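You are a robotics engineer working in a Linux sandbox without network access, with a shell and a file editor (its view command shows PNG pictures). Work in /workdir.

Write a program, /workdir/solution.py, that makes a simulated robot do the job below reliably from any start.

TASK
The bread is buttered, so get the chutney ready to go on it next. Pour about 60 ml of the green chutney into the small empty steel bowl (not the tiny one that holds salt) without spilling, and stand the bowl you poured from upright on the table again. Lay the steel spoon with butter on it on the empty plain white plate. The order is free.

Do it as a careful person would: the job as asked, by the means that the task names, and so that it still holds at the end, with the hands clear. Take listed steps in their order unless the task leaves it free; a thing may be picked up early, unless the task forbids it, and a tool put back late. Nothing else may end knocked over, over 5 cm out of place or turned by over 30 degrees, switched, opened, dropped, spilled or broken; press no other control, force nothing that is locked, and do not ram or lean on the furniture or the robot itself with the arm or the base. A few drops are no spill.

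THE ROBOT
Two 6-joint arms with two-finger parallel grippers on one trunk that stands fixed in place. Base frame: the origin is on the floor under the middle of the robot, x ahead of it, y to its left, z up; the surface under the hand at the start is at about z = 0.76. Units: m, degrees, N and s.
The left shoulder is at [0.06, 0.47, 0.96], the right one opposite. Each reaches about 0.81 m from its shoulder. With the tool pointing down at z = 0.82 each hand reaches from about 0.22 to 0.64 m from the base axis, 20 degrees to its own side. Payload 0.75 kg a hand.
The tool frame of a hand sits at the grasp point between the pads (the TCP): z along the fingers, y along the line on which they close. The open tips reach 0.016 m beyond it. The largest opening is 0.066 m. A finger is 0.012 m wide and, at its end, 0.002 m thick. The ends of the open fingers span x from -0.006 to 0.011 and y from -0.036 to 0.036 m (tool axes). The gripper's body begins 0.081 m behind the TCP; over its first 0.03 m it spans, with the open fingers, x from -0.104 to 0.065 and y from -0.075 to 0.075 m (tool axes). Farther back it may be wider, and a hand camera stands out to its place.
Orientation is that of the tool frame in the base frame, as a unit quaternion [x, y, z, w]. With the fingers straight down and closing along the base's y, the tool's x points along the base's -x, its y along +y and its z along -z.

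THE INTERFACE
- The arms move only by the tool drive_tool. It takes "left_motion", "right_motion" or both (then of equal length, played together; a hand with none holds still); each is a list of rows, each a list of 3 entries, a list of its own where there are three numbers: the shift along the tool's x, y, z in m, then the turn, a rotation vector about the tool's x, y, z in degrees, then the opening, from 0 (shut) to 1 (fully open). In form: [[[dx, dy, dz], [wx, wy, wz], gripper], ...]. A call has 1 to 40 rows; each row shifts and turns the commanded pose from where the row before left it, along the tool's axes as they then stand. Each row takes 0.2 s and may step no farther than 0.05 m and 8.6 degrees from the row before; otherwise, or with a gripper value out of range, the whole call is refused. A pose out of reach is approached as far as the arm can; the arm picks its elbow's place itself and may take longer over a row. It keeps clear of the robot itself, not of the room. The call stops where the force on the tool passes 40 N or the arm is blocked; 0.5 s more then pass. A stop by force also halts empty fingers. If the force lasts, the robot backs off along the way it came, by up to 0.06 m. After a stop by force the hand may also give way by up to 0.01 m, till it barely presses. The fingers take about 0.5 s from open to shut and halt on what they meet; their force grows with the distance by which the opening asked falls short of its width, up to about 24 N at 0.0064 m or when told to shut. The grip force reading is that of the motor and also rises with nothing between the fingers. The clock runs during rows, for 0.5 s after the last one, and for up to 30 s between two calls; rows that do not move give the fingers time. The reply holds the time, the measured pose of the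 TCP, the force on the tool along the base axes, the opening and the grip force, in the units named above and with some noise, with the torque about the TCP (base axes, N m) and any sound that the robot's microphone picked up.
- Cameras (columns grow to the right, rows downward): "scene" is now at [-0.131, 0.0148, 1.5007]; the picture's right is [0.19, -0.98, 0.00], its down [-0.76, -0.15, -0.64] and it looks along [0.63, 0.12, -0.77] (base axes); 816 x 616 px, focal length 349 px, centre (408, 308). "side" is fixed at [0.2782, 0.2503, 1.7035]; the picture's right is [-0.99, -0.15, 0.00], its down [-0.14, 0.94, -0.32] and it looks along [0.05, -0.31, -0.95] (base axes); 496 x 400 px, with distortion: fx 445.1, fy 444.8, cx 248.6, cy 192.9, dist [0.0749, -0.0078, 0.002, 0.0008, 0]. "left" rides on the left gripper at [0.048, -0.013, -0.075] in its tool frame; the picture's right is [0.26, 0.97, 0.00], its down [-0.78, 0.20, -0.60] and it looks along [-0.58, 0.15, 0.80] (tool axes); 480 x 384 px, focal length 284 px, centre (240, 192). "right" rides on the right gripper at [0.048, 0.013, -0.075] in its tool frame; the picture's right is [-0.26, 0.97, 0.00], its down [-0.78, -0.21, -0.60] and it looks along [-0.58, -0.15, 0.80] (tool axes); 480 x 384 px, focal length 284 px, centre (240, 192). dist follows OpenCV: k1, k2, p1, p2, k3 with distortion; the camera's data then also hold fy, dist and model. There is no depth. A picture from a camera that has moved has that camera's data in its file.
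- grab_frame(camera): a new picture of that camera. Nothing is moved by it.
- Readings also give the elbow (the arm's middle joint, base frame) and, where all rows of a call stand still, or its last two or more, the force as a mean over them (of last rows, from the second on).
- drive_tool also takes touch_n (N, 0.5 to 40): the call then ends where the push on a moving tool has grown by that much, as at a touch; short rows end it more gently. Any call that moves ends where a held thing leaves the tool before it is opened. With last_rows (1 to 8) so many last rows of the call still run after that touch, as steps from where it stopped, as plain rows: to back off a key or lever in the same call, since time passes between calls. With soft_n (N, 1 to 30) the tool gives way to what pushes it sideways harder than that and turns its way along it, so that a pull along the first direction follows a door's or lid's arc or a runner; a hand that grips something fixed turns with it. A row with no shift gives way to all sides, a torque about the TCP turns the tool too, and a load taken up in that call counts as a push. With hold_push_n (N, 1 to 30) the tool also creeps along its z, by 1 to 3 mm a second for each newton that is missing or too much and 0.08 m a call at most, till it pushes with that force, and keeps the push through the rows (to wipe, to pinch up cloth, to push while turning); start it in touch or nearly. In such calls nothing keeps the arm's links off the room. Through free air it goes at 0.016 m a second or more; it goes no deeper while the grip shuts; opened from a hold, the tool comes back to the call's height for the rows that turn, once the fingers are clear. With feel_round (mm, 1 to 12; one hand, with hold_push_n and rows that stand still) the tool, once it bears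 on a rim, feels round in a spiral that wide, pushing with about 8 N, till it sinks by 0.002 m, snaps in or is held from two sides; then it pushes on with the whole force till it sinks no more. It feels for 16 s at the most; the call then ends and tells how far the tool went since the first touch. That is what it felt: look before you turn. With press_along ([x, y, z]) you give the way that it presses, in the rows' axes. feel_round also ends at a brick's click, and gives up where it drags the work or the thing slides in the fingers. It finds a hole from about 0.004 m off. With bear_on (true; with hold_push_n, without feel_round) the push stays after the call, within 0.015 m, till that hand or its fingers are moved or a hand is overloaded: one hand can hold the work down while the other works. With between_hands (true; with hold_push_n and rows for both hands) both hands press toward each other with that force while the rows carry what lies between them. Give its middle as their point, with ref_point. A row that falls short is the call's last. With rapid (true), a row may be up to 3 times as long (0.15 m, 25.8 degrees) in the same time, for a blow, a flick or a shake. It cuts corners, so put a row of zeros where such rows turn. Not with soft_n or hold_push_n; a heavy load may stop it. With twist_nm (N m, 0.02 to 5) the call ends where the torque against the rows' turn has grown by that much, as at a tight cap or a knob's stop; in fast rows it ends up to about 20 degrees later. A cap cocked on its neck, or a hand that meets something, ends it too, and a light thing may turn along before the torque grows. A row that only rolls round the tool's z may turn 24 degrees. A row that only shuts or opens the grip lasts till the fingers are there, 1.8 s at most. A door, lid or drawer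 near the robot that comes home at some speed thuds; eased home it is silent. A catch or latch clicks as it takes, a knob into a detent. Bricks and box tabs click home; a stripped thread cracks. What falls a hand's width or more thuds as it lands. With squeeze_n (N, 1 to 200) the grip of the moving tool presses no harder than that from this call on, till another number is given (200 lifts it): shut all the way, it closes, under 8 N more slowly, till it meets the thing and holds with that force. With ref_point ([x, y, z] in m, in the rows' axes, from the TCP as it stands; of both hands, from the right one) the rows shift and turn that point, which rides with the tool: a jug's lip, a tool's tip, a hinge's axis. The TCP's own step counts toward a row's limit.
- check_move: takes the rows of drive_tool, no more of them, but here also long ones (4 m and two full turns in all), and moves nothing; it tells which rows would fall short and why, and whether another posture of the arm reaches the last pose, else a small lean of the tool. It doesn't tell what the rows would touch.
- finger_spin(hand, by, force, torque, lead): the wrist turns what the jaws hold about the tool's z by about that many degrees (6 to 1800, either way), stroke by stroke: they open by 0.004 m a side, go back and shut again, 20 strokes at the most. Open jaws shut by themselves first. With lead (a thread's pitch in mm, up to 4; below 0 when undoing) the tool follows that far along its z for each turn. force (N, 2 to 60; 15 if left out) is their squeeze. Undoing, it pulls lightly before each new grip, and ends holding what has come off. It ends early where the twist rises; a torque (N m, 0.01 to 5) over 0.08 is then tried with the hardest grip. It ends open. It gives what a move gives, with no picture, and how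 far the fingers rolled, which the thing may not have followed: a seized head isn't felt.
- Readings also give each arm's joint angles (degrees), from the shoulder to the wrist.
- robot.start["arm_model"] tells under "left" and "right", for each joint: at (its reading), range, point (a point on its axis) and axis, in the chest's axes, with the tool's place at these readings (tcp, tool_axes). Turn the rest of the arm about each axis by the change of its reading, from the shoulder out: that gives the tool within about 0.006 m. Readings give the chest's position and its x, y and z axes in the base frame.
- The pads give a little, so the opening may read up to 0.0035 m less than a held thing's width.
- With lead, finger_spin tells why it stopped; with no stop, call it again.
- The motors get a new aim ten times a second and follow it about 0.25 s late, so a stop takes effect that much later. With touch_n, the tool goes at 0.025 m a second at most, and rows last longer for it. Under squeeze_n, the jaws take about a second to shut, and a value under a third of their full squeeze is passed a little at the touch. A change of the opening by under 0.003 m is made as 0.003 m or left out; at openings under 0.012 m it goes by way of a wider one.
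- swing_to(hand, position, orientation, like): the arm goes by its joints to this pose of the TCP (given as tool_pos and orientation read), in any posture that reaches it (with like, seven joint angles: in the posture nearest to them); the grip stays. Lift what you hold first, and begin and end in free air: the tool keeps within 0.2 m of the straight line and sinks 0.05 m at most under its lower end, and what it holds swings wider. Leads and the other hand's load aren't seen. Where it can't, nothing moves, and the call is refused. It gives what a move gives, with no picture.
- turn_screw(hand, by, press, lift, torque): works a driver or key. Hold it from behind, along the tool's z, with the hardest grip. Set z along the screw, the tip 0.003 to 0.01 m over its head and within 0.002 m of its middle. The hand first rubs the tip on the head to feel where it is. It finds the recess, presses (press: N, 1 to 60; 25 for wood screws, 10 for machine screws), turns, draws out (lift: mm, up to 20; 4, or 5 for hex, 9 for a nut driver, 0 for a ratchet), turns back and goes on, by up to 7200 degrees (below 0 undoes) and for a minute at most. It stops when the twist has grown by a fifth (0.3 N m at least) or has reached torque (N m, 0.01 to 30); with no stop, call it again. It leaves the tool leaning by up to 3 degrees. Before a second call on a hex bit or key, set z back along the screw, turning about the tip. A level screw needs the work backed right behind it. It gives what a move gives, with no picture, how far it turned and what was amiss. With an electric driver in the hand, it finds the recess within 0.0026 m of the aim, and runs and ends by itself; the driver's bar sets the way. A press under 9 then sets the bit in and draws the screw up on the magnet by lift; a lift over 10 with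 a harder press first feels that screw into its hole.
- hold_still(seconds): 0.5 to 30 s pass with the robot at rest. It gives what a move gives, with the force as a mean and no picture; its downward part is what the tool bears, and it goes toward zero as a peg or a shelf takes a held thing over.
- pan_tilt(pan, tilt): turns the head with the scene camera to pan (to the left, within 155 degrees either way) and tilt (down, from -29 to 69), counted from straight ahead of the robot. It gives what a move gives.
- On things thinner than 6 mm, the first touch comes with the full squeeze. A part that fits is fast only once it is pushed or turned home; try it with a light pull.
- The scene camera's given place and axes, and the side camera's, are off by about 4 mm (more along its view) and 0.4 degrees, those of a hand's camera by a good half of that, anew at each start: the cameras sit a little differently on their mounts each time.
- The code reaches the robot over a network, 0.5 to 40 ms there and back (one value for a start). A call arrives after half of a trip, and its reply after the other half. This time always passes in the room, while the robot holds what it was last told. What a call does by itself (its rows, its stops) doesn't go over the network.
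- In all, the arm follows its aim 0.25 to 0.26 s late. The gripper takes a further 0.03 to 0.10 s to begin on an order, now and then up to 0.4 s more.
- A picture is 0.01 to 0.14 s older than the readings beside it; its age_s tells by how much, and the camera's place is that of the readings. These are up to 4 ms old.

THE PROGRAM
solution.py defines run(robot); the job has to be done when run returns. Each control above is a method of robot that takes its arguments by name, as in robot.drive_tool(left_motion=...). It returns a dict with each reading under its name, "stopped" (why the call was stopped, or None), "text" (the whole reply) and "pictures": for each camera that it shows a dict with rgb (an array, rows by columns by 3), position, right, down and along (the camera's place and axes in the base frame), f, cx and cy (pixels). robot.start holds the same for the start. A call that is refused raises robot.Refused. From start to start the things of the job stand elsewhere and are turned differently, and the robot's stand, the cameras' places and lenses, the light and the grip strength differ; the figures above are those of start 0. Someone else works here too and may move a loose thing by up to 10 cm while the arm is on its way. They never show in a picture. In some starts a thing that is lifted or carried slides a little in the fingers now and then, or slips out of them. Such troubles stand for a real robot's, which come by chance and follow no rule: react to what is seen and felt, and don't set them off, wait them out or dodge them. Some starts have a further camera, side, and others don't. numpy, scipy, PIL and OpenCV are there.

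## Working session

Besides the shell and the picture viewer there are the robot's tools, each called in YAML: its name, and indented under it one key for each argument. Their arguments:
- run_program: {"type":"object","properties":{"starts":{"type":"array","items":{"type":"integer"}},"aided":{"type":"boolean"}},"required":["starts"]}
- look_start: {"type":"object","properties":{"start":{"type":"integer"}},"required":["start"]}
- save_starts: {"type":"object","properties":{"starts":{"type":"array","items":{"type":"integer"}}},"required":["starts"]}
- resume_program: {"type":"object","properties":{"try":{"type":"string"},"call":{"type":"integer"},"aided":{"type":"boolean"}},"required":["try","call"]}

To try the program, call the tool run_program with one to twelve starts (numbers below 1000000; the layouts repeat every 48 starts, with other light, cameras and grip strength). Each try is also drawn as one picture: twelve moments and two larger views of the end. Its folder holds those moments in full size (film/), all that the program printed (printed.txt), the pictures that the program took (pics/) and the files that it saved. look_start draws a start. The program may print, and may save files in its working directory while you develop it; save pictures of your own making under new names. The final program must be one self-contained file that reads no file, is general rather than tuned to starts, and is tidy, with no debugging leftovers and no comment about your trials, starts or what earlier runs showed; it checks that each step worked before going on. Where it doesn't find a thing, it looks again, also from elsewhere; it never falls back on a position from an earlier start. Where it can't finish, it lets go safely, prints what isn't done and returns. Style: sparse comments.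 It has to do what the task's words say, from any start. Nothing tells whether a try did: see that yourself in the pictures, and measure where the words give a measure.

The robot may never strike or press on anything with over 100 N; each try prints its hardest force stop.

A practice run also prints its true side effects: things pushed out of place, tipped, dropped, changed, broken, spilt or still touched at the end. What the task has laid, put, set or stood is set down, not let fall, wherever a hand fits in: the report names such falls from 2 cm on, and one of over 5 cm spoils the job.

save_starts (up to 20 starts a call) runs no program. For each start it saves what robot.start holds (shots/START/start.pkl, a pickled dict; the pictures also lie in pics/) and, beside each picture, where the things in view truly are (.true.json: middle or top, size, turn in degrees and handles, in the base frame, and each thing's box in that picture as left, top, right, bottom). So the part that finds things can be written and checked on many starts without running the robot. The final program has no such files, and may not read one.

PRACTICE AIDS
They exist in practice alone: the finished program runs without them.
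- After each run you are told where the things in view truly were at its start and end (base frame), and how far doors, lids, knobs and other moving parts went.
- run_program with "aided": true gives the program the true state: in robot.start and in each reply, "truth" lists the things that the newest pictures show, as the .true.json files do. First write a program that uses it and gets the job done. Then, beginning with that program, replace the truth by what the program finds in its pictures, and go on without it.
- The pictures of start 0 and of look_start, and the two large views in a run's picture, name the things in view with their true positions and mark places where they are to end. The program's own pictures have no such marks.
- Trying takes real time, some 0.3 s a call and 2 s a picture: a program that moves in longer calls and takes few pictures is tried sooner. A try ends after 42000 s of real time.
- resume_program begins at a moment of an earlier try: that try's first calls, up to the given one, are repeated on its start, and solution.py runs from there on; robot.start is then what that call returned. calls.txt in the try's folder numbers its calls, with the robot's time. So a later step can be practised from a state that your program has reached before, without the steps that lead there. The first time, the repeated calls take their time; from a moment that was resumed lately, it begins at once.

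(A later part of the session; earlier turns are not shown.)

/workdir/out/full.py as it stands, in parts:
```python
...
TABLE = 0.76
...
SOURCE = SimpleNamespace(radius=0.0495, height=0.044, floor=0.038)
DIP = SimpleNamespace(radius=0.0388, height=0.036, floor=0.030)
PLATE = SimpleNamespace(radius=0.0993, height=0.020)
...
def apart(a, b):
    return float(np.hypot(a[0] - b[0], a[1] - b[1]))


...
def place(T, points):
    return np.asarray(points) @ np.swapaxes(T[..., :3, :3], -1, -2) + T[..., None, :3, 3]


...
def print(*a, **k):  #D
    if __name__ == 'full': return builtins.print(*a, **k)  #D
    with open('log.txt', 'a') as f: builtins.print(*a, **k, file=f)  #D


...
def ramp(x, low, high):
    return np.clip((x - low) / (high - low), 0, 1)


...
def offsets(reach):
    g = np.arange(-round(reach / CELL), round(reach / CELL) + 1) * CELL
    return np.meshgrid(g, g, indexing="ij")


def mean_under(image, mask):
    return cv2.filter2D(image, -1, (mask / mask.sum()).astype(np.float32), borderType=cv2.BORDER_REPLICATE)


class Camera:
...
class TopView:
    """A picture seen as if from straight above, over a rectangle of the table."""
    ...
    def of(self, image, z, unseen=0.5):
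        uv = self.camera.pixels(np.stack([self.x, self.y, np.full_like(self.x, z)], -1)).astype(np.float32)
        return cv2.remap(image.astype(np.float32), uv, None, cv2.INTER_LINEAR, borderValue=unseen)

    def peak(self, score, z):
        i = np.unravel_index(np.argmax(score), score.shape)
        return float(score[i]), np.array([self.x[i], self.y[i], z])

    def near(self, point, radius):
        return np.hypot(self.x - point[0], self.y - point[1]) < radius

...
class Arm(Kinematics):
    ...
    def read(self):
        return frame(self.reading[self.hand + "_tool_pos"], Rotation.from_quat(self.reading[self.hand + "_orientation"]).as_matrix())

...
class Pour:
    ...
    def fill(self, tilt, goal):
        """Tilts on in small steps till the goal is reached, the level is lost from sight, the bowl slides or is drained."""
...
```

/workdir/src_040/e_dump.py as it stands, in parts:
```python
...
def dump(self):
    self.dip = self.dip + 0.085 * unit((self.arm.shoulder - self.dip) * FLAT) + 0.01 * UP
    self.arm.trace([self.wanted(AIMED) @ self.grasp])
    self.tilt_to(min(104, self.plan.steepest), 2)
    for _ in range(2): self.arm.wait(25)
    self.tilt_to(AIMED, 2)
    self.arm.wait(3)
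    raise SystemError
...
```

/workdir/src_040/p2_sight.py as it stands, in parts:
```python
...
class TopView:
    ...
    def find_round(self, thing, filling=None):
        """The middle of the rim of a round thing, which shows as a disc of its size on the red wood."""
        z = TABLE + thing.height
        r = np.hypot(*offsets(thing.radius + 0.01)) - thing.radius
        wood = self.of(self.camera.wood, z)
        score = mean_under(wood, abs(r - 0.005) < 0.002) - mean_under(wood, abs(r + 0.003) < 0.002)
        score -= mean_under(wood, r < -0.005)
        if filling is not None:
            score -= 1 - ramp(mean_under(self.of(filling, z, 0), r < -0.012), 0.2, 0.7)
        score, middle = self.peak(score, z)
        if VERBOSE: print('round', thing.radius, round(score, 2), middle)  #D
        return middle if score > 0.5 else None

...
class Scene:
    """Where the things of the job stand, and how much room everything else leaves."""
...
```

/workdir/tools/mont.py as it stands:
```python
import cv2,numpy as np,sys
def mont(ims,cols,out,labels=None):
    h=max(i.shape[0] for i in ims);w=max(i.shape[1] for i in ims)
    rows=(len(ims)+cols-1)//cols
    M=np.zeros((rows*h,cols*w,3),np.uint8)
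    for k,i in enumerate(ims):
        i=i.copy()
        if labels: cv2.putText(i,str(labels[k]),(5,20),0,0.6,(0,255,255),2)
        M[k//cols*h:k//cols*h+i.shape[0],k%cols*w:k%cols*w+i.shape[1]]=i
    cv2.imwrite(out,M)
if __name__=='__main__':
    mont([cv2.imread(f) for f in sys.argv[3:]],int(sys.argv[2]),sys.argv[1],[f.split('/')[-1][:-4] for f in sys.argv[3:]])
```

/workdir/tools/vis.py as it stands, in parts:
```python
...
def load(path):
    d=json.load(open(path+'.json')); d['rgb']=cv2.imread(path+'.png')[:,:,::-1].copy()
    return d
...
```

run_program:
  starts: [36,37,38,39,40,41,42,43,44,45,46,47]

```text
start 36: the program ran to its end; ended at 767 s after 441 calls; force stops 0; side effects: none; picture: runs/040_start36/film.png
truly, at the start (base frame, m): steel bowl of green chutney middle [0.509, -0.186, 0.782], turned -21.0 degrees; small steel dip bowl middle [0.571, 0.011, 0.778], turned -1.0 degrees; plank table top [0.47, -0.05, 0.76], turned -90.0 degrees; steel butter spoon middle [0.303, -0.181, 0.766], turned 77.0 degrees; side plate middle [0.36, 0.215, 0.77], turned -90.0 degrees; butter-smeared bread slice middle [0.312, 0.017, 0.786]; bread slice middle [0.298, 0.012, 0.773]; speckled side plate middle [0.296, 0.009, 0.769], turned -90.0 degrees; tomato slice middle [0.358, 0.393, 0.774], turned -15.0 degrees; tomato slice middle [0.364, 0.402, 0.767], turned -7.0 degrees; tomato slice middle [0.295, 0.41, 0.767], turned 33.0 degrees; tomato ketchup bottle flip lid middle [0.675, -0.3, 0.96], turned to -0.0 degrees (shut 0.0, open 150.0); steel plate of salad slices middle [0.34, 0.455, 0.769], turned -90.0 degrees; tomato slice middle [0.325, 0.463, 0.768], turned 171.0 degrees; block of soft butter middle [0.635, 0.311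, 0.777]; cucumber slice middle [0.399, 0.478, 0.766], turned 156.0 degrees
truly, at the end (base frame, m): steel bowl of green chutney middle [0.516, -0.175, 0.782], turned -42.0 degrees; small steel dip bowl middle [0.571, 0.011, 0.778], turned -1.0 degrees; plank table top [0.47, -0.05, 0.76], turned -90.0 degrees; steel butter spoon middle [0.343, 0.194, 0.777], turned 51.0 degrees; side plate middle [0.36, 0.215, 0.77], turned -90.0 degrees; tomato slice middle [0.325, 0.463, 0.768], turned 171.0 degrees; cucumber slice middle [0.358, 0.504, 0.771], turned 170.0 degrees; cucumber slice middle [0.316, 0.516, 0.767], turned 151.0 degrees; tomato slice middle [0.295, 0.41, 0.767], turned 33.0 degrees; steel plate of salad slices middle [0.34, 0.455, 0.769], turned -90.0 degrees; tomato slice middle [0.358, 0.393, 0.774], turned -15.0 degrees; cucumber slice middle [0.364, 0.513, 0.766], turned -95.0 degrees; tomato slice middle [0.364, 0.402, 0.767], turned -7.0 degrees; cucumber slice middle [0.399, 0.478, 0.766], turned 156.0 degrees; lunch box lid middle [0.53, -0.473, 0.827], turned to -0.0 degrees (shut 0.0, open 105.0); boiled potato slice middle [0.366, 0.648, 0.768], turned 171.0 degrees
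truly, parts that move: tomato ketchup bottle flip lid turns from 0 (shut) to 150 (open) degrees: -0 at the start, -0 to -0 on the way, -0 at the end; lunch box lid turns from 0 (shut) to 105 (open) degrees: -0 at the start, -0 to -0 on the way, -0 at the end; sandwich press lid turns from 0 (shut) to 100 (open) degrees: -0 at the start, -0 to -0 on the way, -0 at the end; dial turns from 0 (shut) to 355 (open) degrees: 0 at the start, 0 to 0 on the way, 0 at the end
not found: spoon, plate
not found: spoon, plate
not found: spoon, plate
not found: spoon, plate
not found: spoon, plate
not found: spoon, plate
not found: spoon, plate
not found: spoon, plate
not found: spoon, plate
not found: spoon, plate
not found: spoon, plate
the chutney bowl has slid in the fingers
Not done: the spoon is not on the plate

start 37: the program ran to its end; ended at 661 s after 358 calls; force stops 0; side effects: none; picture: runs/040_start37/film.png
truly, at the start (base frame, m): steel bowl of green chutney middle [0.487, -0.203, 0.782], turned -72.0 degrees; small steel dip bowl middle [0.46, 0.045, 0.778], turned -50.0 degrees; plank table top [0.47, -0.05, 0.76], turned -90.0 degrees; steel butter spoon middle [0.303, -0.181, 0.766], turned 77.0 degrees; side plate middle [0.36, 0.215, 0.77], turned -90.0 degrees; butter-smeared bread slice middle [0.312, 0.017, 0.786]; bread slice middle [0.298, 0.012, 0.773]; speckled side plate middle [0.296, 0.009, 0.769], turned -90.0 degrees; tomato ketchup bottle flip lid middle [0.675, -0.3, 0.96], turned to -0.0 degrees (shut 0.0, open 150.0); tomato slice middle [0.358, 0.393, 0.774], turned -15.0 degrees; tomato slice middle [0.364, 0.402, 0.767], turned -7.0 degrees; tomato slice middle [0.295, 0.41, 0.767], turned 33.0 degrees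; tiny steel salt bowl middle [0.652, -0.205, 0.774], turned -90.0 degrees; tomato ketchup bottle middle [0.675, -0.3, 0.858], turned -98.0 degrees; lunch box lid middle [0.53, -0.473, 0.827], turned to -0.0 degrees (shut 0.0, open 105.0); steel plate of salad slices middle [0.34, 0.455, 0.769], turned -90.0 degrees
truly, at the end (base frame, m): steel bowl of green chutney middle [0.484, -0.204, 0.782], turned -73.0 degrees; small steel dip bowl middle [0.46, 0.045, 0.778], turned -50.0 degrees; plank table top [0.47, -0.05, 0.76], turned -90.0 degrees; steel butter spoon middle [0.349, 0.195, 0.777], turned 51.0 degrees; side plate middle [0.36, 0.215, 0.77], turned -90.0 degrees; tomato slice middle [0.325, 0.463, 0.768], turned 171.0 degrees; cucumber slice middle [0.316, 0.516, 0.767], turned 151.0 degrees; cucumber slice middle [0.358, 0.504, 0.771], turned 170.0 degrees; tomato slice middle [0.295, 0.41, 0.767], turned 33.0 degrees; steel plate of salad slices middle [0.34, 0.455, 0.769], turned -90.0 degrees; tomato slice middle [0.358, 0.393, 0.774], turned -15.0 degrees; cucumber slice middle [0.364, 0.513, 0.766], turned -95.0 degrees; tomato slice middle [0.364, 0.402, 0.767], turned -7.0 degrees; cucumber slice middle [0.399, 0.478, 0.766], turned 156.0 degrees; lunch box lid middle [0.53, -0.473, 0.827], turned to -0.0 degrees (shut 0.0, open 105.0); boiled potato slice middle [0.366, 0.648, 0.768], turned 171.0 degrees
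truly, parts that move: tomato ketchup bottle flip lid turns from 0 (shut) to 150 (open) degrees: -0 at the start, -0 to -0 on the way, -0 at the end; lunch box lid turns from 0 (shut) to 105 (open) degrees: -0 at the start, -0 to -0 on the way, -0 at the end; sandwich press lid turns from 0 (shut) to 100 (open) degrees: -0 at the start, -0 to -0 on the way, -0 at the end; dial turns from 0 (shut) to 355 (open) degrees: 0 at the start, 0 to 0 on the way, 0 at the end
not found: plate
not found: plate
not found: plate
not found: spoon, plate
not found: spoon, plate
not found: spoon, plate
not found: spoon, plate
not found: spoon, plate
not found: spoon, plate
not found: spoon, plate
not found: spoon, plate
Not done: the spoon is not on the plate

start 38: the program ran to its end; ended at 172 s after 101 calls; force stops 0; side effects: none; picture: runs/040_start38/film.png
truly, at the start (base frame, m): steel bowl of green chutney middle [0.467, -0.255, 0.782], turned 74.0 degrees; small steel dip bowl middle [0.524, 0.017, 0.778], turned 157.0 degrees; plank table top [0.47, -0.05, 0.76], turned -90.0 degrees; steel butter spoon middle [0.303, -0.181, 0.766], turned 77.0 degrees; side plate middle [0.36, 0.215, 0.77], turned -90.0 degrees; butter-smeared bread slice middle [0.312, 0.017, 0.786]; bread slice middle [0.298, 0.012, 0.773]; speckled side plate middle [0.296, 0.01, 0.769], turned -90.0 degrees; tomato slice middle [0.358, 0.393, 0.774], turned -15.0 degrees; tomato slice middle [0.364, 0.402, 0.767], turned -7.0 degrees; tomato slice middle [0.295, 0.41, 0.767], turned 33.0 degrees; tomato ketchup bottle flip lid middle [0.675, -0.3, 0.96], turned to -0.0 degrees (shut 0.0, open 150.0); tiny steel salt bowl middle [0.652, -0.205, 0.774], turned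 -90.0 degrees; steel plate of salad slices middle [0.34, 0.455, 0.769], turned -90.0 degrees; tomato slice middle [0.325, 0.463, 0.768], turned 171.0 degrees; tomato ketchup bottle middle [0.675, -0.3, 0.858], turned -98.0 degrees
truly, at the end (base frame, m): steel bowl of green chutney middle [0.468, -0.253, 0.782], turned 69.0 degrees; small steel dip bowl middle [0.524, 0.017, 0.778], turned 157.0 degrees; plank table top [0.47, -0.05, 0.76], turned -90.0 degrees; steel butter spoon middle [0.351, 0.18, 0.777], turned 47.0 degrees; side plate middle [0.358, 0.209, 0.77], turned -92.0 degrees; tomato slice middle [0.325, 0.463, 0.768], turned 171.0 degrees; cucumber slice middle [0.316, 0.517, 0.767], turned 151.0 degrees; cucumber slice middle [0.358, 0.504, 0.771], turned 170.0 degrees; tomato slice middle [0.295, 0.41, 0.767], turned 33.0 degrees; steel plate of salad slices middle [0.34, 0.455, 0.769], turned -90.0 degrees; cucumber slice middle [0.364, 0.513, 0.766], turned -95.0 degrees; tomato slice middle [0.358, 0.393, 0.774], turned -15.0 degrees; tomato slice middle [0.364, 0.402, 0.767], turned -7.0 degrees; cucumber slice middle [0.399, 0.479, 0.766], turned 156.0 degrees; lunch box lid middle [0.53, -0.473, 0.827], turned to -0.0 degrees (shut 0.0, open 105.0); boiled potato slice middle [0.366, 0.648, 0.768], turned 171.0 degrees
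truly, parts that move: tomato ketchup bottle flip lid turns from 0 (shut) to 150 (open) degrees: -0 at the start, -0 to -0 on the way, -0 at the end; lunch box lid turns from 0 (shut) to 105 (open) degrees: -0 at the start, -0 to -0 on the way, -0 at the end; sandwich press lid turns from 0 (shut) to 100 (open) degrees: -0 at the start, -0 to -0 on the way, -0 at the end; dial turns from 0 (shut) to 355 (open) degrees: 0 at the start, 0 to 0 on the way, 0 at the end
Done: about 57 ml poured.

start 39: the program ran to its end; ended at 328 s after 203 calls; force stops 0; side effects: none; picture: runs/040_start39/film.png
truly, at the start (base frame, m): steel bowl of green chutney middle [0.494, -0.203, 0.782], turned -18.0 degrees; small steel dip bowl middle [0.516, 0.088, 0.778], turned 132.0 degrees; plank table top [0.47, 0.0, 0.76], turned -90.0 degrees; steel butter spoon middle [0.303, -0.131, 0.766], turned 77.0 degrees; side plate middle [0.36, 0.265, 0.77], turned -90.0 degrees; butter-smeared bread slice middle [0.312, 0.067, 0.786]; bread slice middle [0.298, 0.062, 0.773]; speckled side plate middle [0.296, 0.06, 0.769], turned -90.0 degrees; tomato slice middle [0.358, 0.443, 0.774], turned -15.0 degrees; tomato slice middle [0.364, 0.452, 0.767], turned -7.0 degrees; tomato slice middle [0.295, 0.46, 0.767], turned 33.0 degrees
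truly, at the end (base frame, m): steel bowl of green chutney middle [0.466, -0.037, 0.782], turned -19.0 degrees; small steel dip bowl middle [0.516, 0.088, 0.778], turned 132.0 degrees; plank table top [0.47, 0.0, 0.76], turned -90.0 degrees; steel butter spoon middle [0.35, 0.262, 0.779], turned 90.0 degrees; side plate middle [0.36, 0.265, 0.77], turned -90.0 degrees; tomato slice middle [0.295, 0.46, 0.767], turned 33.0 degrees; tomato slice middle [0.358, 0.443, 0.774], turned -15.0 degrees; tomato slice middle [0.325, 0.513, 0.768], turned 171.0 degrees; steel plate of salad slices middle [0.34, 0.505, 0.769], turned -90.0 degrees; tomato slice middle [0.364, 0.452, 0.767], turned -7.0 degrees; cucumber slice middle [0.358, 0.554, 0.771], turned 170.0 degrees; cucumber slice middle [0.316, 0.567, 0.767], turned 151.0 degrees; cucumber slice middle [0.364, 0.563, 0.766], turned -95.0 degrees; cucumber slice middle [0.399, 0.529, 0.766], turned 156.0 degrees; sandwich press lid middle [0.407, -0.695, 0.853], turned to -0.0 degrees (shut 0.0, open 100.0); lunch box lid middle [0.53, -0.423, 0.827], turned to -0.0 degrees (shut 0.0, open 105.0)
truly, parts that move: sandwich press lid turns from 0 (shut) to 100 (open) degrees: -0 at the start, -0 to -0 on the way, -0 at the end; lunch box lid turns from 0 (shut) to 105 (open) degrees: -0 at the start, -0 to -0 on the way, -0 at the end; tomato ketchup bottle flip lid turns from 0 (shut) to 150 (open) degrees: -0 at the start, -0 to -0 on the way, -0 at the end; dial turns from 0 (shut) to 355 (open) degrees: 0 at the start, 0 to 0 on the way, 0 at the end
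Done: about 60 ml poured.

start 40: the program ran to its end; ended at 212 s after 131 calls; force stops 0; side effects: none; picture: runs/040_start40/film.png
truly, at the start (base frame, m): steel bowl of green chutney middle [0.488, -0.265, 0.782], turned -16.0 degrees; small steel dip bowl middle [0.458, -0.008, 0.778], turned 70.0 degrees; plank table top [0.47, -0.05, 0.76], turned -90.0 degrees; steel butter spoon middle [0.303, -0.181, 0.766], turned 77.0 degrees; side plate middle [0.36, 0.215, 0.77], turned -90.0 degrees; butter-smeared bread slice middle [0.312, 0.017, 0.786]; bread slice middle [0.298, 0.012, 0.773]; speckled side plate middle [0.296, 0.009, 0.769], turned -90.0 degrees; tomato slice middle [0.358, 0.393, 0.774], turned -15.0 degrees; tomato slice middle [0.364, 0.402, 0.767], turned -7.0 degrees; tomato slice middle [0.295, 0.41, 0.767], turned 33.0 degrees; tomato ketchup bottle flip lid middle [0.675, -0.3, 0.96], turned to -0.0 degrees (shut 0.0, open 150.0); steel plate of salad slices middle [0.34, 0.455, 0.769], turned -90.0 degrees; tomato slice middle [0.325, 0.463, 0.768], turned 171.0 degrees; block of soft butter middle [0.635, 0.311, 0.777]; steel butter dish middle [0.635, 0.31, 0.767], turned -90.0 degrees
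truly, at the end (base frame, m): steel bowl of green chutney middle [0.491, -0.263, 0.782], turned -19.0 degrees; small steel dip bowl middle [0.458, -0.008, 0.778], turned 70.0 degrees; plank table top [0.47, -0.05, 0.76], turned -90.0 degrees; steel butter spoon middle [0.359, 0.217, 0.778], turned 61.0 degrees; side plate middle [0.36, 0.215, 0.77], turned -90.0 degrees; tomato slice middle [0.325, 0.463, 0.768], turned 171.0 degrees; cucumber slice middle [0.358, 0.504, 0.771], turned 170.0 degrees; cucumber slice middle [0.316, 0.516, 0.767], turned 151.0 degrees; tomato slice middle [0.295, 0.41, 0.767], turned 33.0 degrees; steel plate of salad slices middle [0.34, 0.455, 0.769], turned -90.0 degrees; tomato slice middle [0.358, 0.393, 0.774], turned -15.0 degrees; cucumber slice middle [0.364, 0.513, 0.766], turned -95.0 degrees; tomato slice middle [0.364, 0.402, 0.767], turned -7.0 degrees; cucumber slice middle [0.399, 0.478, 0.766], turned 156.0 degrees; lunch box lid middle [0.53, -0.473, 0.827], turned to -0.0 degrees (shut 0.0, open 105.0); boiled potato slice middle [0.366, 0.648, 0.768], turned 171.0 degrees
truly, parts that move: tomato ketchup bottle flip lid turns from 0 (shut) to 150 (open) degrees: -0 at the start, -0 to -0 on the way, -0 at the end; lunch box lid turns from 0 (shut) to 105 (open) degrees: -0 at the start, -0 to -0 on the way, -0 at the end; sandwich press lid turns from 0 (shut) to 100 (open) degrees: -0 at the start, -0 to -0 on the way, -0 at the end; dial turns from 0 (shut) to 355 (open) degrees: 0 at the start, 0 to 0 on the way, 0 at the end
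Done: about 59 ml poured.

start 41: the program ran to its end; ended at 258 s after 159 calls; force stops 0; side effects: none; picture: runs/040_start41/film.png
truly, at the start (base frame, m): steel bowl of green chutney middle [0.517, -0.175, 0.782], turned -100.0 degrees; small steel dip bowl middle [0.617, 0.071, 0.778], turned -139.0 degrees; plank table top [0.52, -0.05, 0.76], turned -90.0 degrees; steel butter spoon middle [0.353, -0.181, 0.766], turned 77.0 degrees; side plate middle [0.41, 0.215, 0.77], turned -90.0 degrees; butter-smeared bread slice middle [0.362, 0.017, 0.786]; bread slice middle [0.348, 0.012, 0.773]; speckled side plate middle [0.346, 0.009, 0.769], turned -90.0 degrees; tomato slice middle [0.408, 0.393, 0.774], turned -15.0 degrees; tomato ketchup bottle flip lid middle [0.725, -0.3, 0.96], turned to -0.0 degrees (shut 0.0, open 150.0); tomato slice middle [0.345, 0.41, 0.767], turned 33.0 degrees; tomato slice middle [0.414, 0.402, 0.767], turned -7.0 degrees; lunch box lid middle [0.58, -0.473, 0.827], turned to -0.0 degrees (shut 0.0, open 105.0); tomato ketchup bottle middle [0.725, -0.3, 0.858], turned -98.0 degrees; steel plate of salad slices middle [0.39, 0.455, 0.769], turned -90.0 degrees; tomato slice middle [0.375, 0.463, 0.768], turned 171.0 degrees
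truly, at the end (base frame, m): steel bowl of green chutney middle [0.51, 0.027, 0.782], turned -108.0 degrees; small steel dip bowl middle [0.617, 0.071, 0.778], turned -139.0 degrees; plank table top [0.52, -0.05, 0.76], turned -90.0 degrees; steel butter spoon middle [0.383, 0.187, 0.776], turned 60.0 degrees; side plate middle [0.41, 0.215, 0.77], turned -90.0 degrees; tomato slice middle [0.375, 0.463, 0.768], turned 171.0 degrees; tomato slice middle [0.345, 0.41, 0.767], turned 33.0 degrees; cucumber slice middle [0.366, 0.516, 0.767], turned 151.0 degrees; steel plate of salad slices middle [0.39, 0.455, 0.769], turned -90.0 degrees; cucumber slice middle [0.408, 0.504, 0.771], turned 170.0 degrees; tomato slice middle [0.408, 0.393, 0.774], turned -15.0 degrees; cucumber slice middle [0.414, 0.513, 0.766], turned -95.0 degrees; tomato slice middle [0.414, 0.402, 0.767], turned -7.0 degrees; cucumber slice middle [0.449, 0.478, 0.766], turned 156.0 degrees; boiled potato slice middle [0.416, 0.648, 0.768], turned 171.0 degrees; onion slice middle [0.333, 0.685, 0.766], turned 160.0 degrees
truly, parts that move: tomato ketchup bottle flip lid turns from 0 (shut) to 150 (open) degrees: -0 at the start, -0 to -0 on the way, -0 at the end; lunch box lid turns from 0 (shut) to 105 (open) degrees: -0 at the start, -0 to -0 on the way, -0 at the end; sandwich press lid turns from 0 (shut) to 100 (open) degrees: -0 at the start, -0 to -0 on the way, -0 at the end; dial turns from 0 (shut) to 355 (open) degrees: 0 at the start, 0 to 0 on the way, 0 at the end
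Done: about 60 ml poured.

start 42: the program ran to its end; ended at 198 s after 132 calls; force stops 0; side effects: none; picture: runs/040_start42/film.png
truly, at the start (base frame, m): steel bowl of green chutney middle [0.49, -0.231, 0.782], turned 86.0 degrees; small steel dip bowl middle [0.539, -0.019, 0.778], turned 158.0 degrees; plank table top [0.47, -0.05, 0.76], turned -90.0 degrees; steel butter spoon middle [0.303, -0.181, 0.766], turned 77.0 degrees; side plate middle [0.441, 0.214, 0.77], turned 88.0 degrees; butter-smeared bread slice middle [0.312, 0.017, 0.786]; bread slice middle [0.298, 0.012, 0.773]; speckled side plate middle [0.296, 0.009, 0.769], turned -90.0 degrees; tomato ketchup bottle flip lid middle [0.675, -0.3, 0.96], turned to -0.0 degrees (shut 0.0, open 150.0); tomato ketchup bottle middle [0.675, -0.3, 0.858], turned -98.0 degrees; lunch box lid middle [0.53, -0.473, 0.827], turned to -0.0 degrees (shut 0.0, open 105.0); tiny steel salt bowl middle [0.652, -0.205, 0.774], turned -90.0 degrees; lunch box middle [0.53, -0.47, 0.782], turned -2.0 degrees; dial middle [0.69, -0.43, 0.808], turned to 0.0 degrees (shut 0.0, open 355.0); tomato slice middle [0.358, 0.393, 0.774], turned -15.0 degrees; kitchen timer middle [0.69, -0.43, 0.777], turned -90.0 degrees
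truly, at the end (base frame, m): steel bowl of green chutney middle [0.493, -0.233, 0.782], turned 85.0 degrees; small steel dip bowl middle [0.539, -0.019, 0.778], turned 158.0 degrees; plank table top [0.47, -0.05, 0.76], turned -90.0 degrees; steel butter spoon middle [0.429, 0.178, 0.776], turned 61.0 degrees; side plate middle [0.438, 0.214, 0.77], turned 92.0 degrees; tomato slice middle [0.325, 0.463, 0.768], turned 171.0 degrees; cucumber slice middle [0.358, 0.504, 0.771], turned 170.0 degrees; cucumber slice middle [0.316, 0.516, 0.767], turned 151.0 degrees; tomato slice middle [0.295, 0.41, 0.767], turned 33.0 degrees; steel plate of salad slices middle [0.34, 0.455, 0.769], turned -90.0 degrees; tomato slice middle [0.358, 0.393, 0.774], turned -15.0 degrees; cucumber slice middle [0.364, 0.513, 0.766], turned -95.0 degrees; tomato slice middle [0.364, 0.402, 0.767], turned -7.0 degrees; cucumber slice middle [0.399, 0.478, 0.766], turned 156.0 degrees; lunch box lid middle [0.53, -0.473, 0.827], turned to -0.0 degrees (shut 0.0, open 105.0); boiled potato slice middle [0.366, 0.648, 0.768], turned 171.0 degrees
truly, parts that move: tomato ketchup bottle flip lid turns from 0 (shut) to 150 (open) degrees: -0 at the start, -0 to -0 on the way, -0 at the end; lunch box lid turns from 0 (shut) to 105 (open) degrees: -0 at the start, -0 to -0 on the way, -0 at the end; dial turns from 0 (shut) to 355 (open) degrees: 0 at the start, 0 to 0 on the way, 0 at the end; sandwich press lid turns from 0 (shut) to 100 (open) degrees: -0 at the start, -0 to -0 on the way, -0 at the end
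Done: about 62 ml poured.

start 43: the program ran to its end; ended at 176 s after 109 calls; force stops 0; side effects: none; picture: runs/040_start43/film.png
truly, at the start (base frame, m): steel bowl of green chutney middle [0.526, -0.204, 0.782], turned -142.0 degrees; small steel dip bowl middle [0.454, -0.006, 0.778], turned 159.0 degrees; plank table top [0.47, -0.05, 0.76], turned -90.0 degrees; steel butter spoon middle [0.303, -0.181, 0.766], turned 77.0 degrees; side plate middle [0.36, 0.215, 0.77], turned -90.0 degrees; butter-smeared bread slice middle [0.312, 0.017, 0.786]; bread slice middle [0.298, 0.012, 0.773]; speckled side plate middle [0.296, 0.01, 0.769], turned -90.0 degrees; tomato slice middle [0.358, 0.393, 0.774], turned -15.0 degrees; tomato slice middle [0.295, 0.41, 0.767], turned 33.0 degrees; tomato slice middle [0.364, 0.402, 0.767], turned -7.0 degrees
truly, at the end (base frame, m): steel bowl of green chutney middle [0.531, -0.202, 0.782], turned -139.0 degrees; small steel dip bowl middle [0.454, -0.006, 0.778], turned 159.0 degrees; plank table top [0.47, -0.05, 0.76], turned -90.0 degrees; steel butter spoon middle [0.341, 0.187, 0.777], turned 67.0 degrees; side plate middle [0.36, 0.214, 0.77], turned -90.0 degrees; tomato slice middle [0.325, 0.463, 0.768], turned 171.0 degrees; cucumber slice middle [0.358, 0.504, 0.771], turned 170.0 degrees; cucumber slice middle [0.316, 0.517, 0.767], turned 151.0 degrees; steel plate of salad slices middle [0.34, 0.455, 0.769], turned -90.0 degrees; tomato slice middle [0.295, 0.41, 0.767], turned 33.0 degrees; cucumber slice middle [0.364, 0.513, 0.766], turned -95.0 degrees; tomato slice middle [0.358, 0.393, 0.774], turned -15.0 degrees; tomato slice middle [0.364, 0.402,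 0.767], turned -7.0 degrees; cucumber slice middle [0.399, 0.479, 0.766], turned 156.0 degrees; lunch box lid middle [0.53, -0.473, 0.827], turned to -0.0 degrees (shut 0.0, open 105.0); boiled potato slice middle [0.366, 0.648, 0.768], turned 171.0 degrees
truly, parts that move: lunch box lid turns from 0 (shut) to 105 (open) degrees: -0 at the start, -0 to -0 on the way, -0 at the end; sandwich press lid turns from 0 (shut) to 100 (open) degrees: -0 at the start, -0 to -0 on the way, -0 at the end; sandwich press switch turns from -7 (shut) to 7 (open) degrees: -7 at the start, -7 to -7 on the way, -7 at the end; tomato ketchup bottle flip lid turns from 0 (shut) to 150 (open) degrees: -0 at the start, -0 to -0 on the way, -0 at the end; dial turns from 0 (shut) to 355 (open) degrees: 0 at the start, 0 to 0 on the way, 0 at the end
Done: about 59 ml poured.

start 44: the program ran to its end; ended at 448 s after 267 calls; force stops 0; side effects: none; picture: runs/040_start44/film.png
truly, at the start (base frame, m): steel bowl of green chutney middle [0.455, -0.166, 0.782], turned -162.0 degrees; small steel dip bowl middle [0.565, 0.042, 0.778], turned 132.0 degrees; plank table top [0.47, -0.05, 0.76], turned -90.0 degrees; steel butter spoon middle [0.303, -0.181, 0.766], turned 77.0 degrees; side plate middle [0.36, 0.215, 0.77], turned -90.0 degrees; butter-smeared bread slice middle [0.312, 0.017, 0.786]; bread slice middle [0.298, 0.012, 0.773]; speckled side plate middle [0.296, 0.01, 0.769], turned -90.0 degrees; tomato slice middle [0.358, 0.393, 0.774], turned -15.0 degrees; tomato slice middle [0.364, 0.402, 0.767], turned -7.0 degrees; tomato slice middle [0.295, 0.41, 0.767], turned 33.0 degrees; block of soft butter middle [0.635, 0.311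, 0.777]; steel plate of salad slices middle [0.34, 0.455, 0.769], turned -90.0 degrees; tomato slice middle [0.325, 0.463, 0.768], turned 171.0 degrees; steel butter dish middle [0.635, 0.31, 0.767], turned -90.0 degrees
truly, at the end (base frame, m): steel bowl of green chutney middle [0.467, -0.024, 0.782], turned -139.0 degrees; small steel dip bowl middle [0.565, 0.042, 0.778], turned 132.0 degrees; plank table top [0.47, -0.05, 0.76], turned -90.0 degrees; steel butter spoon middle [0.351, 0.187, 0.777], turned 51.0 degrees; side plate middle [0.36, 0.215, 0.77], turned -90.0 degrees; tomato slice middle [0.325, 0.463, 0.768], turned 171.0 degrees; cucumber slice middle [0.358, 0.504, 0.771], turned 170.0 degrees; cucumber slice middle [0.316, 0.517, 0.767], turned 151.0 degrees; tomato slice middle [0.295, 0.41, 0.767], turned 33.0 degrees; steel plate of salad slices middle [0.34, 0.455, 0.769], turned -90.0 degrees; tomato slice middle [0.358, 0.393, 0.774], turned -15.0 degrees; cucumber slice middle [0.364, 0.513, 0.766], turned -95.0 degrees; tomato slice middle [0.364, 0.402, 0.767], turned -7.0 degrees; cucumber slice middle [0.399, 0.479, 0.766], turned 156.0 degrees; lunch box lid middle [0.53, -0.473, 0.827], turned to -0.0 degrees (shut 0.0, open 105.0); boiled potato slice middle [0.366, 0.648, 0.768], turned 171.0 degrees
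truly, parts that move: lunch box lid turns from 0 (shut) to 105 (open) degrees: -0 at the start, -0 to -0 on the way, -0 at the end; sandwich press lid turns from 0 (shut) to 100 (open) degrees: -0 at the start, -0 to -0 on the way, -0 at the end; sandwich press switch turns from -7 (shut) to 7 (open) degrees: -7 at the start, -7 to -7 on the way, -7 at the end; tomato ketchup bottle flip lid turns from 0 (shut) to 150 (open) degrees: -0 at the start, -0 to -0 on the way, -0 at the end; dial turns from 0 (shut) to 355 (open) degrees: 0 at the start, 0 to 0 on the way, 0 at the end
the chutney bowl has slid in the fingers
the chutney bowl has slid in the fingers
the chutney bowl has slid in the fingers
the chutney bowl has slid in the fingers
Done: about 60 ml poured.

start 45: the program ran to its end; ended at 305 s after 170 calls; force stops 0; side effects: none; picture: runs/040_start45/film.png
truly, at the start (base frame, m): steel bowl of green chutney middle [0.499, -0.101, 0.782], turned 1.0 degrees; small steel dip bowl middle [0.543, 0.059, 0.778], turned -141.0 degrees; plank table top [0.47, -0.05, 0.76], turned -90.0 degrees; steel butter spoon middle [0.303, -0.181, 0.766], turned 77.0 degrees; side plate middle [0.36, 0.215, 0.77], turned -90.0 degrees; butter-smeared bread slice middle [0.312, 0.017, 0.786]; bread slice middle [0.298, 0.012, 0.773]; speckled side plate middle [0.296, 0.01, 0.769], turned -90.0 degrees; tomato slice middle [0.358, 0.393, 0.774], turned -15.0 degrees; tomato slice middle [0.364, 0.402, 0.767], turned -7.0 degrees; tomato slice middle [0.295, 0.41, 0.767], turned 33.0 degrees; steel plate of salad slices middle [0.34, 0.455, 0.769], turned -90.0 degrees; tomato slice middle [0.325, 0.463, 0.768], turned 171.0 degrees
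truly, at the end (base frame, m): steel bowl of green chutney middle [0.463, -0.047, 0.782], turned 14.0 degrees; small steel dip bowl middle [0.543, 0.059, 0.778], turned -141.0 degrees; plank table top [0.47, -0.05, 0.76], turned -90.0 degrees; steel butter spoon middle [0.342, 0.196, 0.777], turned 48.0 degrees; side plate middle [0.36, 0.215, 0.77], turned -90.0 degrees; tomato slice middle [0.325, 0.463, 0.768], turned 171.0 degrees; cucumber slice middle [0.316, 0.517, 0.767], turned 151.0 degrees; cucumber slice middle [0.358, 0.504, 0.771], turned 170.0 degrees; tomato slice middle [0.295, 0.41, 0.767], turned 33.0 degrees; steel plate of salad slices middle [0.34, 0.455, 0.769], turned -90.0 degrees; tomato slice middle [0.358, 0.393, 0.774], turned -15.0 degrees; cucumber slice middle [0.364, 0.513, 0.766], turned -95.0 degrees; tomato slice middle [0.364, 0.402, 0.767], turned -7.0 degrees; cucumber slice middle [0.399, 0.479, 0.766], turned 156.0 degrees; lunch box lid middle [0.53, -0.473, 0.827], turned to -0.0 degrees (shut 0.0, open 105.0); boiled potato slice middle [0.366, 0.648, 0.768], turned 171.0 degrees
truly, parts that move: lunch box lid turns from 0 (shut) to 105 (open) degrees: -0 at the start, -0 to -0 on the way, -0 at the end; sandwich press lid turns from 0 (shut) to 100 (open) degrees: -0 at the start, -0 to -0 on the way, -0 at the end; tomato ketchup bottle flip lid turns from 0 (shut) to 150 (open) degrees: -0 at the start, -0 to -0 on the way, -0 at the end; dial turns from 0 (shut) to 355 (open) degrees: 0 at the start, 0 to 0 on the way, 0 at the end
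Done: about 59 ml poured.

start 46: the program ran to its end; ended at 361 s after 205 calls; force stops 0; side effects: none; picture: runs/040_start46/film.png
truly, at the start (base frame, m): steel bowl of green chutney middle [0.558, -0.122, 0.782], turned 118.0 degrees; small steel dip bowl middle [0.642, 0.083, 0.778], turned 147.0 degrees; plank table top [0.52, 0.0, 0.76], turned -90.0 degrees; steel butter spoon middle [0.353, -0.131, 0.766], turned 77.0 degrees; side plate middle [0.363, 0.272, 0.77], turned -179.0 degrees; butter-smeared bread slice middle [0.362, 0.067, 0.786]; bread slice middle [0.348, 0.062, 0.773]; speckled side plate middle [0.346, 0.06, 0.769], turned -90.0 degrees; tomato ketchup bottle flip lid middle [0.725, -0.25, 0.96], turned to -0.0 degrees (shut 0.0, open 150.0); tomato slice middle [0.408, 0.443, 0.774], turned -15.0 degrees; tiny steel salt bowl middle [0.702, -0.155, 0.774], turned -90.0 degrees; tomato slice middle [0.345, 0.46, 0.767], turned 33.0 degrees; tomato slice middle [0.414, 0.452, 0.767], turned -7.0 degrees; lunch box lid middle [0.58, -0.423, 0.827], turned to -0.0 degrees (shut 0.0, open 105.0); tomato ketchup bottle middle [0.725, -0.25, 0.858], turned -98.0 degrees
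truly, at the end (base frame, m): steel bowl of green chutney middle [0.362, -0.107, 0.782], turned 136.0 degrees; small steel dip bowl middle [0.642, 0.083, 0.778], turned 147.0 degrees; plank table top [0.52, 0.0, 0.76], turned -90.0 degrees; steel butter spoon middle [0.382, 0.284, 0.777], turned -130.0 degrees; side plate middle [0.363, 0.272, 0.77], turned -179.0 degrees; tomato slice middle [0.345, 0.46, 0.767], turned 33.0 degrees; tomato slice middle [0.375, 0.513, 0.768], turned 171.0 degrees; tomato slice middle [0.408, 0.443, 0.774], turned -15.0 degrees; steel plate of salad slices middle [0.39, 0.505, 0.769], turned -90.0 degrees; cucumber slice middle [0.366, 0.567, 0.767], turned 151.0 degrees; tomato slice middle [0.414, 0.452, 0.767], turned -7.0 degrees; cucumber slice middle [0.408, 0.554, 0.771], turned 170.0 degrees; cucumber slice middle [0.414, 0.563, 0.766], turned -95.0 degrees; cucumber slice middle [0.449, 0.529, 0.766], turned 156.0 degrees; sandwich press lid middle [0.457, -0.695, 0.853], turned to -0.0 degrees (shut 0.0, open 100.0); lunch box lid middle [0.58, -0.423, 0.827], turned to -0.0 degrees (shut 0.0, open 105.0)
truly, parts that move: tomato ketchup bottle flip lid turns from 0 (shut) to 150 (open) degrees: -0 at the start, -0 to -0 on the way, -0 at the end; lunch box lid turns from 0 (shut) to 105 (open) degrees: -0 at the start, -0 to -0 on the way, -0 at the end; sandwich press lid turns from 0 (shut) to 100 (open) degrees: -0 at the start, -0 to -0 on the way, -0 at the end; dial turns from 0 (shut) to 355 (open) degrees: 0 at the start, 0 to 0 on the way, 0 at the end
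the left arm was stopped: stopped in row 6 (left hand): the held thing left the tool; the commanded pose is now the measured one
Done: about 63 ml poured.

start 47: the program ran to its end; ended at 245 s after 154 calls; force stops 0; side effects: none; picture: runs/040_start47/film.png
truly, at the start (base frame, m): steel bowl of green chutney middle [0.549, -0.144, 0.782], turned 168.0 degrees; small steel dip bowl middle [0.575, 0.098, 0.778], turned -154.0 degrees; plank table top [0.52, -0.05, 0.76], turned -90.0 degrees; steel butter spoon middle [0.353, -0.181, 0.766], turned 77.0 degrees; side plate middle [0.41, 0.215, 0.77], turned -90.0 degrees; sandwich press lid middle [0.457, -0.745, 0.853], turned to -0.0 degrees (shut 0.0, open 100.0); sandwich press middle [0.434, -0.745, 0.794], turned 90.0 degrees; butter-smeared bread slice middle [0.362, 0.017, 0.786]; bread slice middle [0.348, 0.012, 0.773]; speckled side plate middle [0.346, 0.009, 0.769], turned -90.0 degrees; sandwich press cord middle [0.246, -0.912, 0.795]; tomato slice middle [0.408, 0.393, 0.774], turned -15.0 degrees; tomato slice middle [0.345, 0.41, 0.767], turned 33.0 degrees; tomato slice middle [0.414, 0.402, 0.767], turned -7.0 degrees; lunch box lid middle [0.58, -0.473, 0.827], turned to -0.0 degrees (shut 0.0, open 105.0); steel plate of salad slices middle [0.39, 0.455, 0.769], turned -90.0 degrees
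truly, at the end (base frame, m): steel bowl of green chutney middle [0.533, -0.038, 0.782], turned 160.0 degrees; small steel dip bowl middle [0.575, 0.098, 0.778], turned -154.0 degrees; plank table top [0.52, -0.05, 0.76], turned -90.0 degrees; steel butter spoon middle [0.402, 0.188, 0.777], turned 60.0 degrees; side plate middle [0.41, 0.215, 0.77], turned -90.0 degrees; tomato slice middle [0.375, 0.463, 0.768], turned 171.0 degrees; tomato slice middle [0.345, 0.41, 0.767], turned 33.0 degrees; cucumber slice middle [0.366, 0.516, 0.767], turned 151.0 degrees; cucumber slice middle [0.408, 0.504, 0.771], turned 170.0 degrees; steel plate of salad slices middle [0.39, 0.455, 0.769], turned -90.0 degrees; tomato slice middle [0.408, 0.393, 0.774], turned -15.0 degrees; cucumber slice middle [0.414, 0.513, 0.766], turned -95.0 degrees; tomato slice middle [0.414, 0.402, 0.767], turned -7.0 degrees; cucumber slice middle [0.449, 0.478, 0.766], turned 156.0 degrees; boiled potato slice middle [0.416, 0.648, 0.768], turned 171.0 degrees; onion slice middle [0.333, 0.685, 0.766], turned 160.0 degrees
truly, parts that move: sandwich press lid turns from 0 (shut) to 100 (open) degrees: -0 at the start, -0 to -0 on the way, -0 at the end; lunch box lid turns from 0 (shut) to 105 (open) degrees: -0 at the start, -0 to -0 on the way, -0 at the end; tomato ketchup bottle flip lid turns from 0 (shut) to 150 (open) degrees: -0 at the start, -0 to -0 on the way, -0 at the end; dial turns from 0 (shut) to 355 (open) degrees: 0 at the start, 0 to 0 on the way, 0 at the end
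Done: about 60 ml poured.
```

```bash
cd /workdir
cat > tools/t_plate.py <<'P'
import sys,glob,json,cv2,numpy as np
sys.path.insert(0,'/workdir/out')
import full
from full import *
full.VERBOSE=False
def cam(f):
    d=json.load(open(f[:-4]+'.json')); d['rgb']=cv2.imread(f)[...,::-1]; return Camera(d)
def scene_pics(run): return [f for f in sorted(glob.glob(run+'/pics/*scene.png')) if '/000' not in f]
P
python - <<'P'
import sys; sys.path.insert(0,'/workdir/tools')
from t_plate import *
from mont import mont
ims=[]
for s in (36,37,38):
    f=scene_pics(f'/workdir/runs/040_start{s}')[3]; c=cam(f)
    top=TopView(c,(0.2,0.0),(0.52,0.44)); z=TABLE+.02
    rgb=np.dstack([top.of(c.rgb[...,k],z) for k in (2,1,0)])
    wood=top.of(c.wood,z); fill=top.of((c.light>110)&(abs(c.red)<.08)&(c.yellow<.1),z,0)
    row=np.hstack([rgb,np.dstack([wood*255]*3),np.dstack([fill*255]*3)])[::-1,::-1]
    ims.append(cv2.resize(row.astype(np.uint8),None,fx=1.4,fy=1.4))
    r=np.hypot(top.x-.36,top.y-.215)
    print(s,'outer',wood[abs(r-.1043)<.002].mean().round(2),'inner',wood[abs(r-.0963)<.002].mean().round(2),'fill',fill[r<.087].mean().round(2),'rgb',np.median(rgb[r<.08],0)[::-1])
mont(ims,1,'/workdir/out/a.png',['36','37','38'])
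P
```

```text
36 outer 0.49 inner 0.16 fill 1.0 rgb [194.4541 219.5391 230.1904]
37 outer 0.4 inner 0.0 fill 1.0 rgb [228.0581 231.8965 228.6621]
38 outer 0.43 inner 0.0 fill 0.92 rgb [191.6064 210.6689 224.0312]
```

View /workdir/out/a.png

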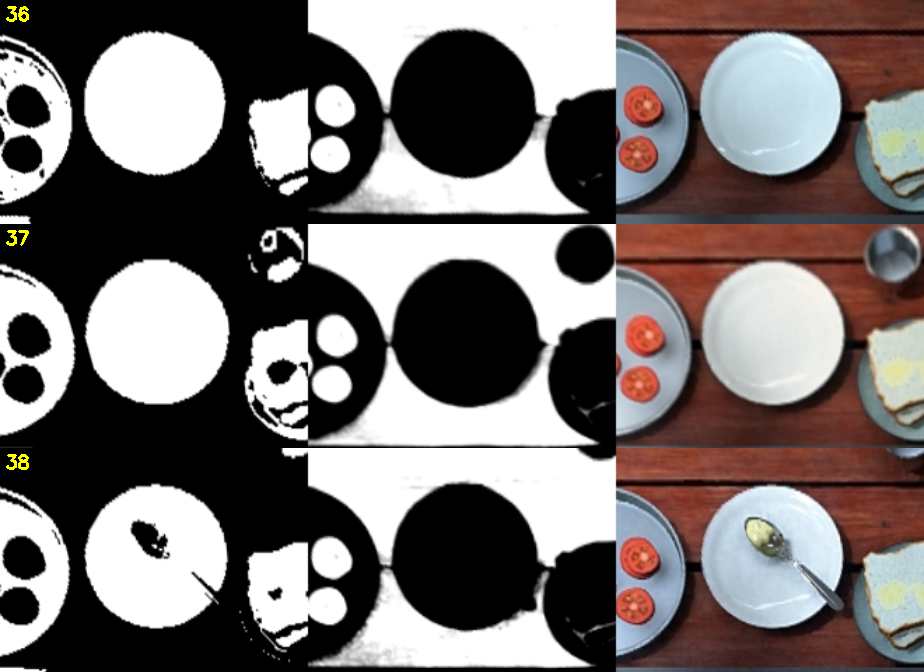

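```bash
cd /workdir && cat >> tools/t_plate.py <<'P'
def score_map(top,thing,filling,out,inn=0.003):
    z=TABLE+thing.height
    r=np.hypot(*offsets(thing.radius+0.014))-thing.radius
    wood=top.of(top.camera.wood,z)
    s=mean_under(wood,abs(r-out)<0.002)-mean_under(wood,abs(r+inn)<0.002)-mean_under(wood,r<-0.005)
    if filling is not None: s-=1-ramp(mean_under(top.of(filling,z,0),r<-0.012),0.2,0.7)
    a,m=top.peak(s,z); b,m2=top.peak(np.where(top.near(m,0.05),-9,s),z)
    return a,b,m,m2
if __name__=='__main__':
    import pickle
    R=[]
    for run in sorted(glob.glob('/workdir/runs/0[23][0-9]_*')+glob.glob('/workdir/runs/04*')):
        if run.split('/')[-1][:3] not in ('026','027','029','032','033','034','039','040'): continue
        fs=scene_pics(run)
        for tag,f in (('first',fs[0]),('last',fs[-1])):
            c=cam(f); top=TopView(c,(0.16,-0.7),(0.86,0.7))
            white=(c.light>110)&(abs(c.red)<0.08)&(c.yellow<0.1)
            e=dict(run=run.split('/')[-1],tag=tag)
            for o in (5,7,9): e[f'plate{o}']=score_map(top,PLATE,white,o/1e3)
            for o in (5,6,7):
                e[f'dip{o}']=score_map(top,DIP,None,o/1e3); e[f'src{o}']=score_map(top,SOURCE,ramp(c.green,0.08,0.2),o/1e3)
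            R.append(e)
    pickle.dump(R,open('/workdir/out/margins.pkl','wb'))
    for k in [k for k in R[0] if k not in('run','tag')]:
        for tag in ('first','last'):
            v=np.array([e[k][:2] for e in R if e['tag']==tag]); names=[e['run'] for e in R if e['tag']==tag]
            print(k,tag,len(v),'best min/5%/med',np.round(np.percentile(v[:,0],(0,5,50)),2),'second med/max',np.round(np.percentile(v[:,1],(50,100)),2),'least gap',round((v[:,0]-v[:,1]).min(),2),names[v[:,0].argmin()])
P
timeout 570 python tools/t_plate.py
```

```text
plate5 first 68 best min/5%/med [0.46 0.49 0.62] second med/max [0.22 0.31] least gap 0.16 040_start37
plate5 last 68 best min/5%/med [0.46 0.49 0.62] second med/max [0.22 0.29] least gap 0.17 040_start37
plate7 first 68 best min/5%/med [0.6  0.63 0.78] second med/max [0.25 0.31] least gap 0.3 040_start36
plate7 last 68 best min/5%/med [0.59 0.66 0.8 ] second med/max [0.25 0.29] least gap 0.31 040_start36
plate9 first 68 best min/5%/med [0.68 0.72 0.89] second med/max [0.28 0.32] least gap 0.39 027_start62
plate9 last 68 best min/5%/med [0.73 0.74 0.87] second med/max [0.28 0.32] least gap 0.43 040_start47
dip5 first 68 best min/5%/med [0.77 0.82 0.9 ] second med/max [0.38 0.46] least gap 0.35 040_start36
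dip5 last 68 best min/5%/med [0.55 0.74 0.88] second med/max [0.38 0.46] least gap 0.18 027_start16
src5 first 68 best min/5%/med [0.72 0.83 0.89] second med/max [-0.69 -0.68] least gap 1.42 039_start81
src5 last 68 best min/5%/med [0.66 0.72 0.83] second med/max [-0.05  0.32] least gap 0.5 040_start36
dip6 first 68 best min/5%/med [0.87 0.89 0.94] second med/max [0.4 0.5] least gap 0.4 040_start36
dip6 last 68 best min/5%/med [0.61 0.81 0.94] second med/max [0.4 0.5] least gap 0.22 027_start16
src6 first 68 best min/5%/med [0.8  0.88 0.93] second med/max [-0.68 -0.66] least gap 1.48 039_start81
src6 last 68 best min/5%/med [0.72 0.79 0.86] second med/max [-0.05  0.35] least gap 0.52 034_start97
dip7 first 68 best min/5%/med [0.91 0.92 0.95] second med/max [0.42 0.52] least gap 0.43 027_start28
dip7 last 68 best min/5%/med [0.65 0.84 0.96] second med/max [0.42 0.52] least gap 0.24 027_start16
src7 first 68 best min/5%/med [0.87 0.9  0.95] second med/max [-0.65 -0.63] least gap 1.52 039_start81
src7 last 68 best min/5%/med [0.77 0.82 0.9 ] second med/max [-0.05  0.4 ] least gap 0.51 034_start97
```

```bash
cd /workdir && python - <<'P'
s=open('src/p2_sight.py').read()
a='''        r = np.hypot(*offsets(thing.radius + 0.01)) - thing.radius
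        wood = self.of(self.camera.wood, z)
        score = mean_under(wood, abs(r - 0.005) < 0.002) - mean_under(wood, abs(r + 0.003) < 0.002)
'''
b='''        beyond = 0.003 + 0.06 * thing.radius
        r = np.hypot(*offsets(thing.radius + beyond + 0.004)) - thing.radius
        wood = self.of(self.camera.wood, z)
        score = mean_under(wood, abs(r - beyond) < 0.002) - mean_under(wood, abs(r + 0.003) < 0.002)
'''
assert a in s
open('src/p2_sight.py','w').write(s.replace(a,b))
P
bash tools/build.sh final
cat > tools/t_margin.py <<'P'
from t_plate import *
import pickle,re
full.VERBOSE=True
said=[]
full.print=lambda *a,**k: said.append(a)
R=pickle.load(open('/workdir/out/margins.pkl','rb'))
for k,j in (('plate5','plate9'),('src5','src6')):
    d=np.array([e[j][2]-e[k][2] for e in R])[:,:2]*1e3; print(j,'-',k,'mean',d.mean(0).round(1),'max',abs(d).max(0))
out={'first':[],'last':[]}
for e in R:
    fs=scene_pics('/workdir/runs/'+e['run']); said.clear()
    S=Scene(cam(fs[0] if e['tag']=='first' else fs[-1]))
    sp=[a[1] for a in said if a[0]=='spoon score']; ro=[a[2] for a in said if a[0]=='round']
    ok=S.spoon is not None and S.plate is not None
    off=[apart(p,S.plate) for p in place(S.spoon,[[0,0,0],[0.056,0,0]])] if ok else [9,9]
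    out[e['tag']].append((sp[0],sp[1] if len(sp)>1 else 0,*ro,*off))
    if not ok or sp[0]<0.62 or sp[1]<0.6 or (e['tag']=='last' and (off[0]>0.056 or off[1]>0.065)): print(e['run'],e['tag'],sp,ro,np.round(off,3),flush=True)
for t,v in out.items(): print(t,'spoon,fine,source,dip,plate,off,offbowl: min',np.min(v,0).round(2),'median',np.median(v,0).round(2))
P
cd tools && timeout 575 python t_margin.py
```

```text
plate9 - plate5 mean [-1.1 -1.6] max [6. 4.]
src6 - src5 mean [-0.1 -0. ] max [2. 2.]
026_start3 last [0.55, 0.61] [0.86, 0.91, 0.82] [0.055 0.005]
027_start31 last [0.77, 0.79] [0.92, 0.9, 0.92] [0.013 0.066]
029_start3 last [0.59, 0.61] [0.84, 0.9, 0.81] [0.054 0.01 ]
039_start70 last [0.56, 0.59] [0.84, 0.94, 0.92] [0.029 0.043]
040_start39 last [0.61, 0.65] [0.93, 0.89, 0.82] [0.021 0.046]
first spoon,fine,source,dip,plate,off,offbowl: min [0.78 0.83 0.8  0.8  0.68 0.39 0.34] median [0.92 1.03 0.93 0.91 0.89 0.4  0.34]
last spoon,fine,source,dip,plate,off,offbowl: min [0.55 0.59 0.72 0.58 0.73 0.   0.01] median [0.87 0.93 0.86 0.9  0.87 0.03 0.03]
```

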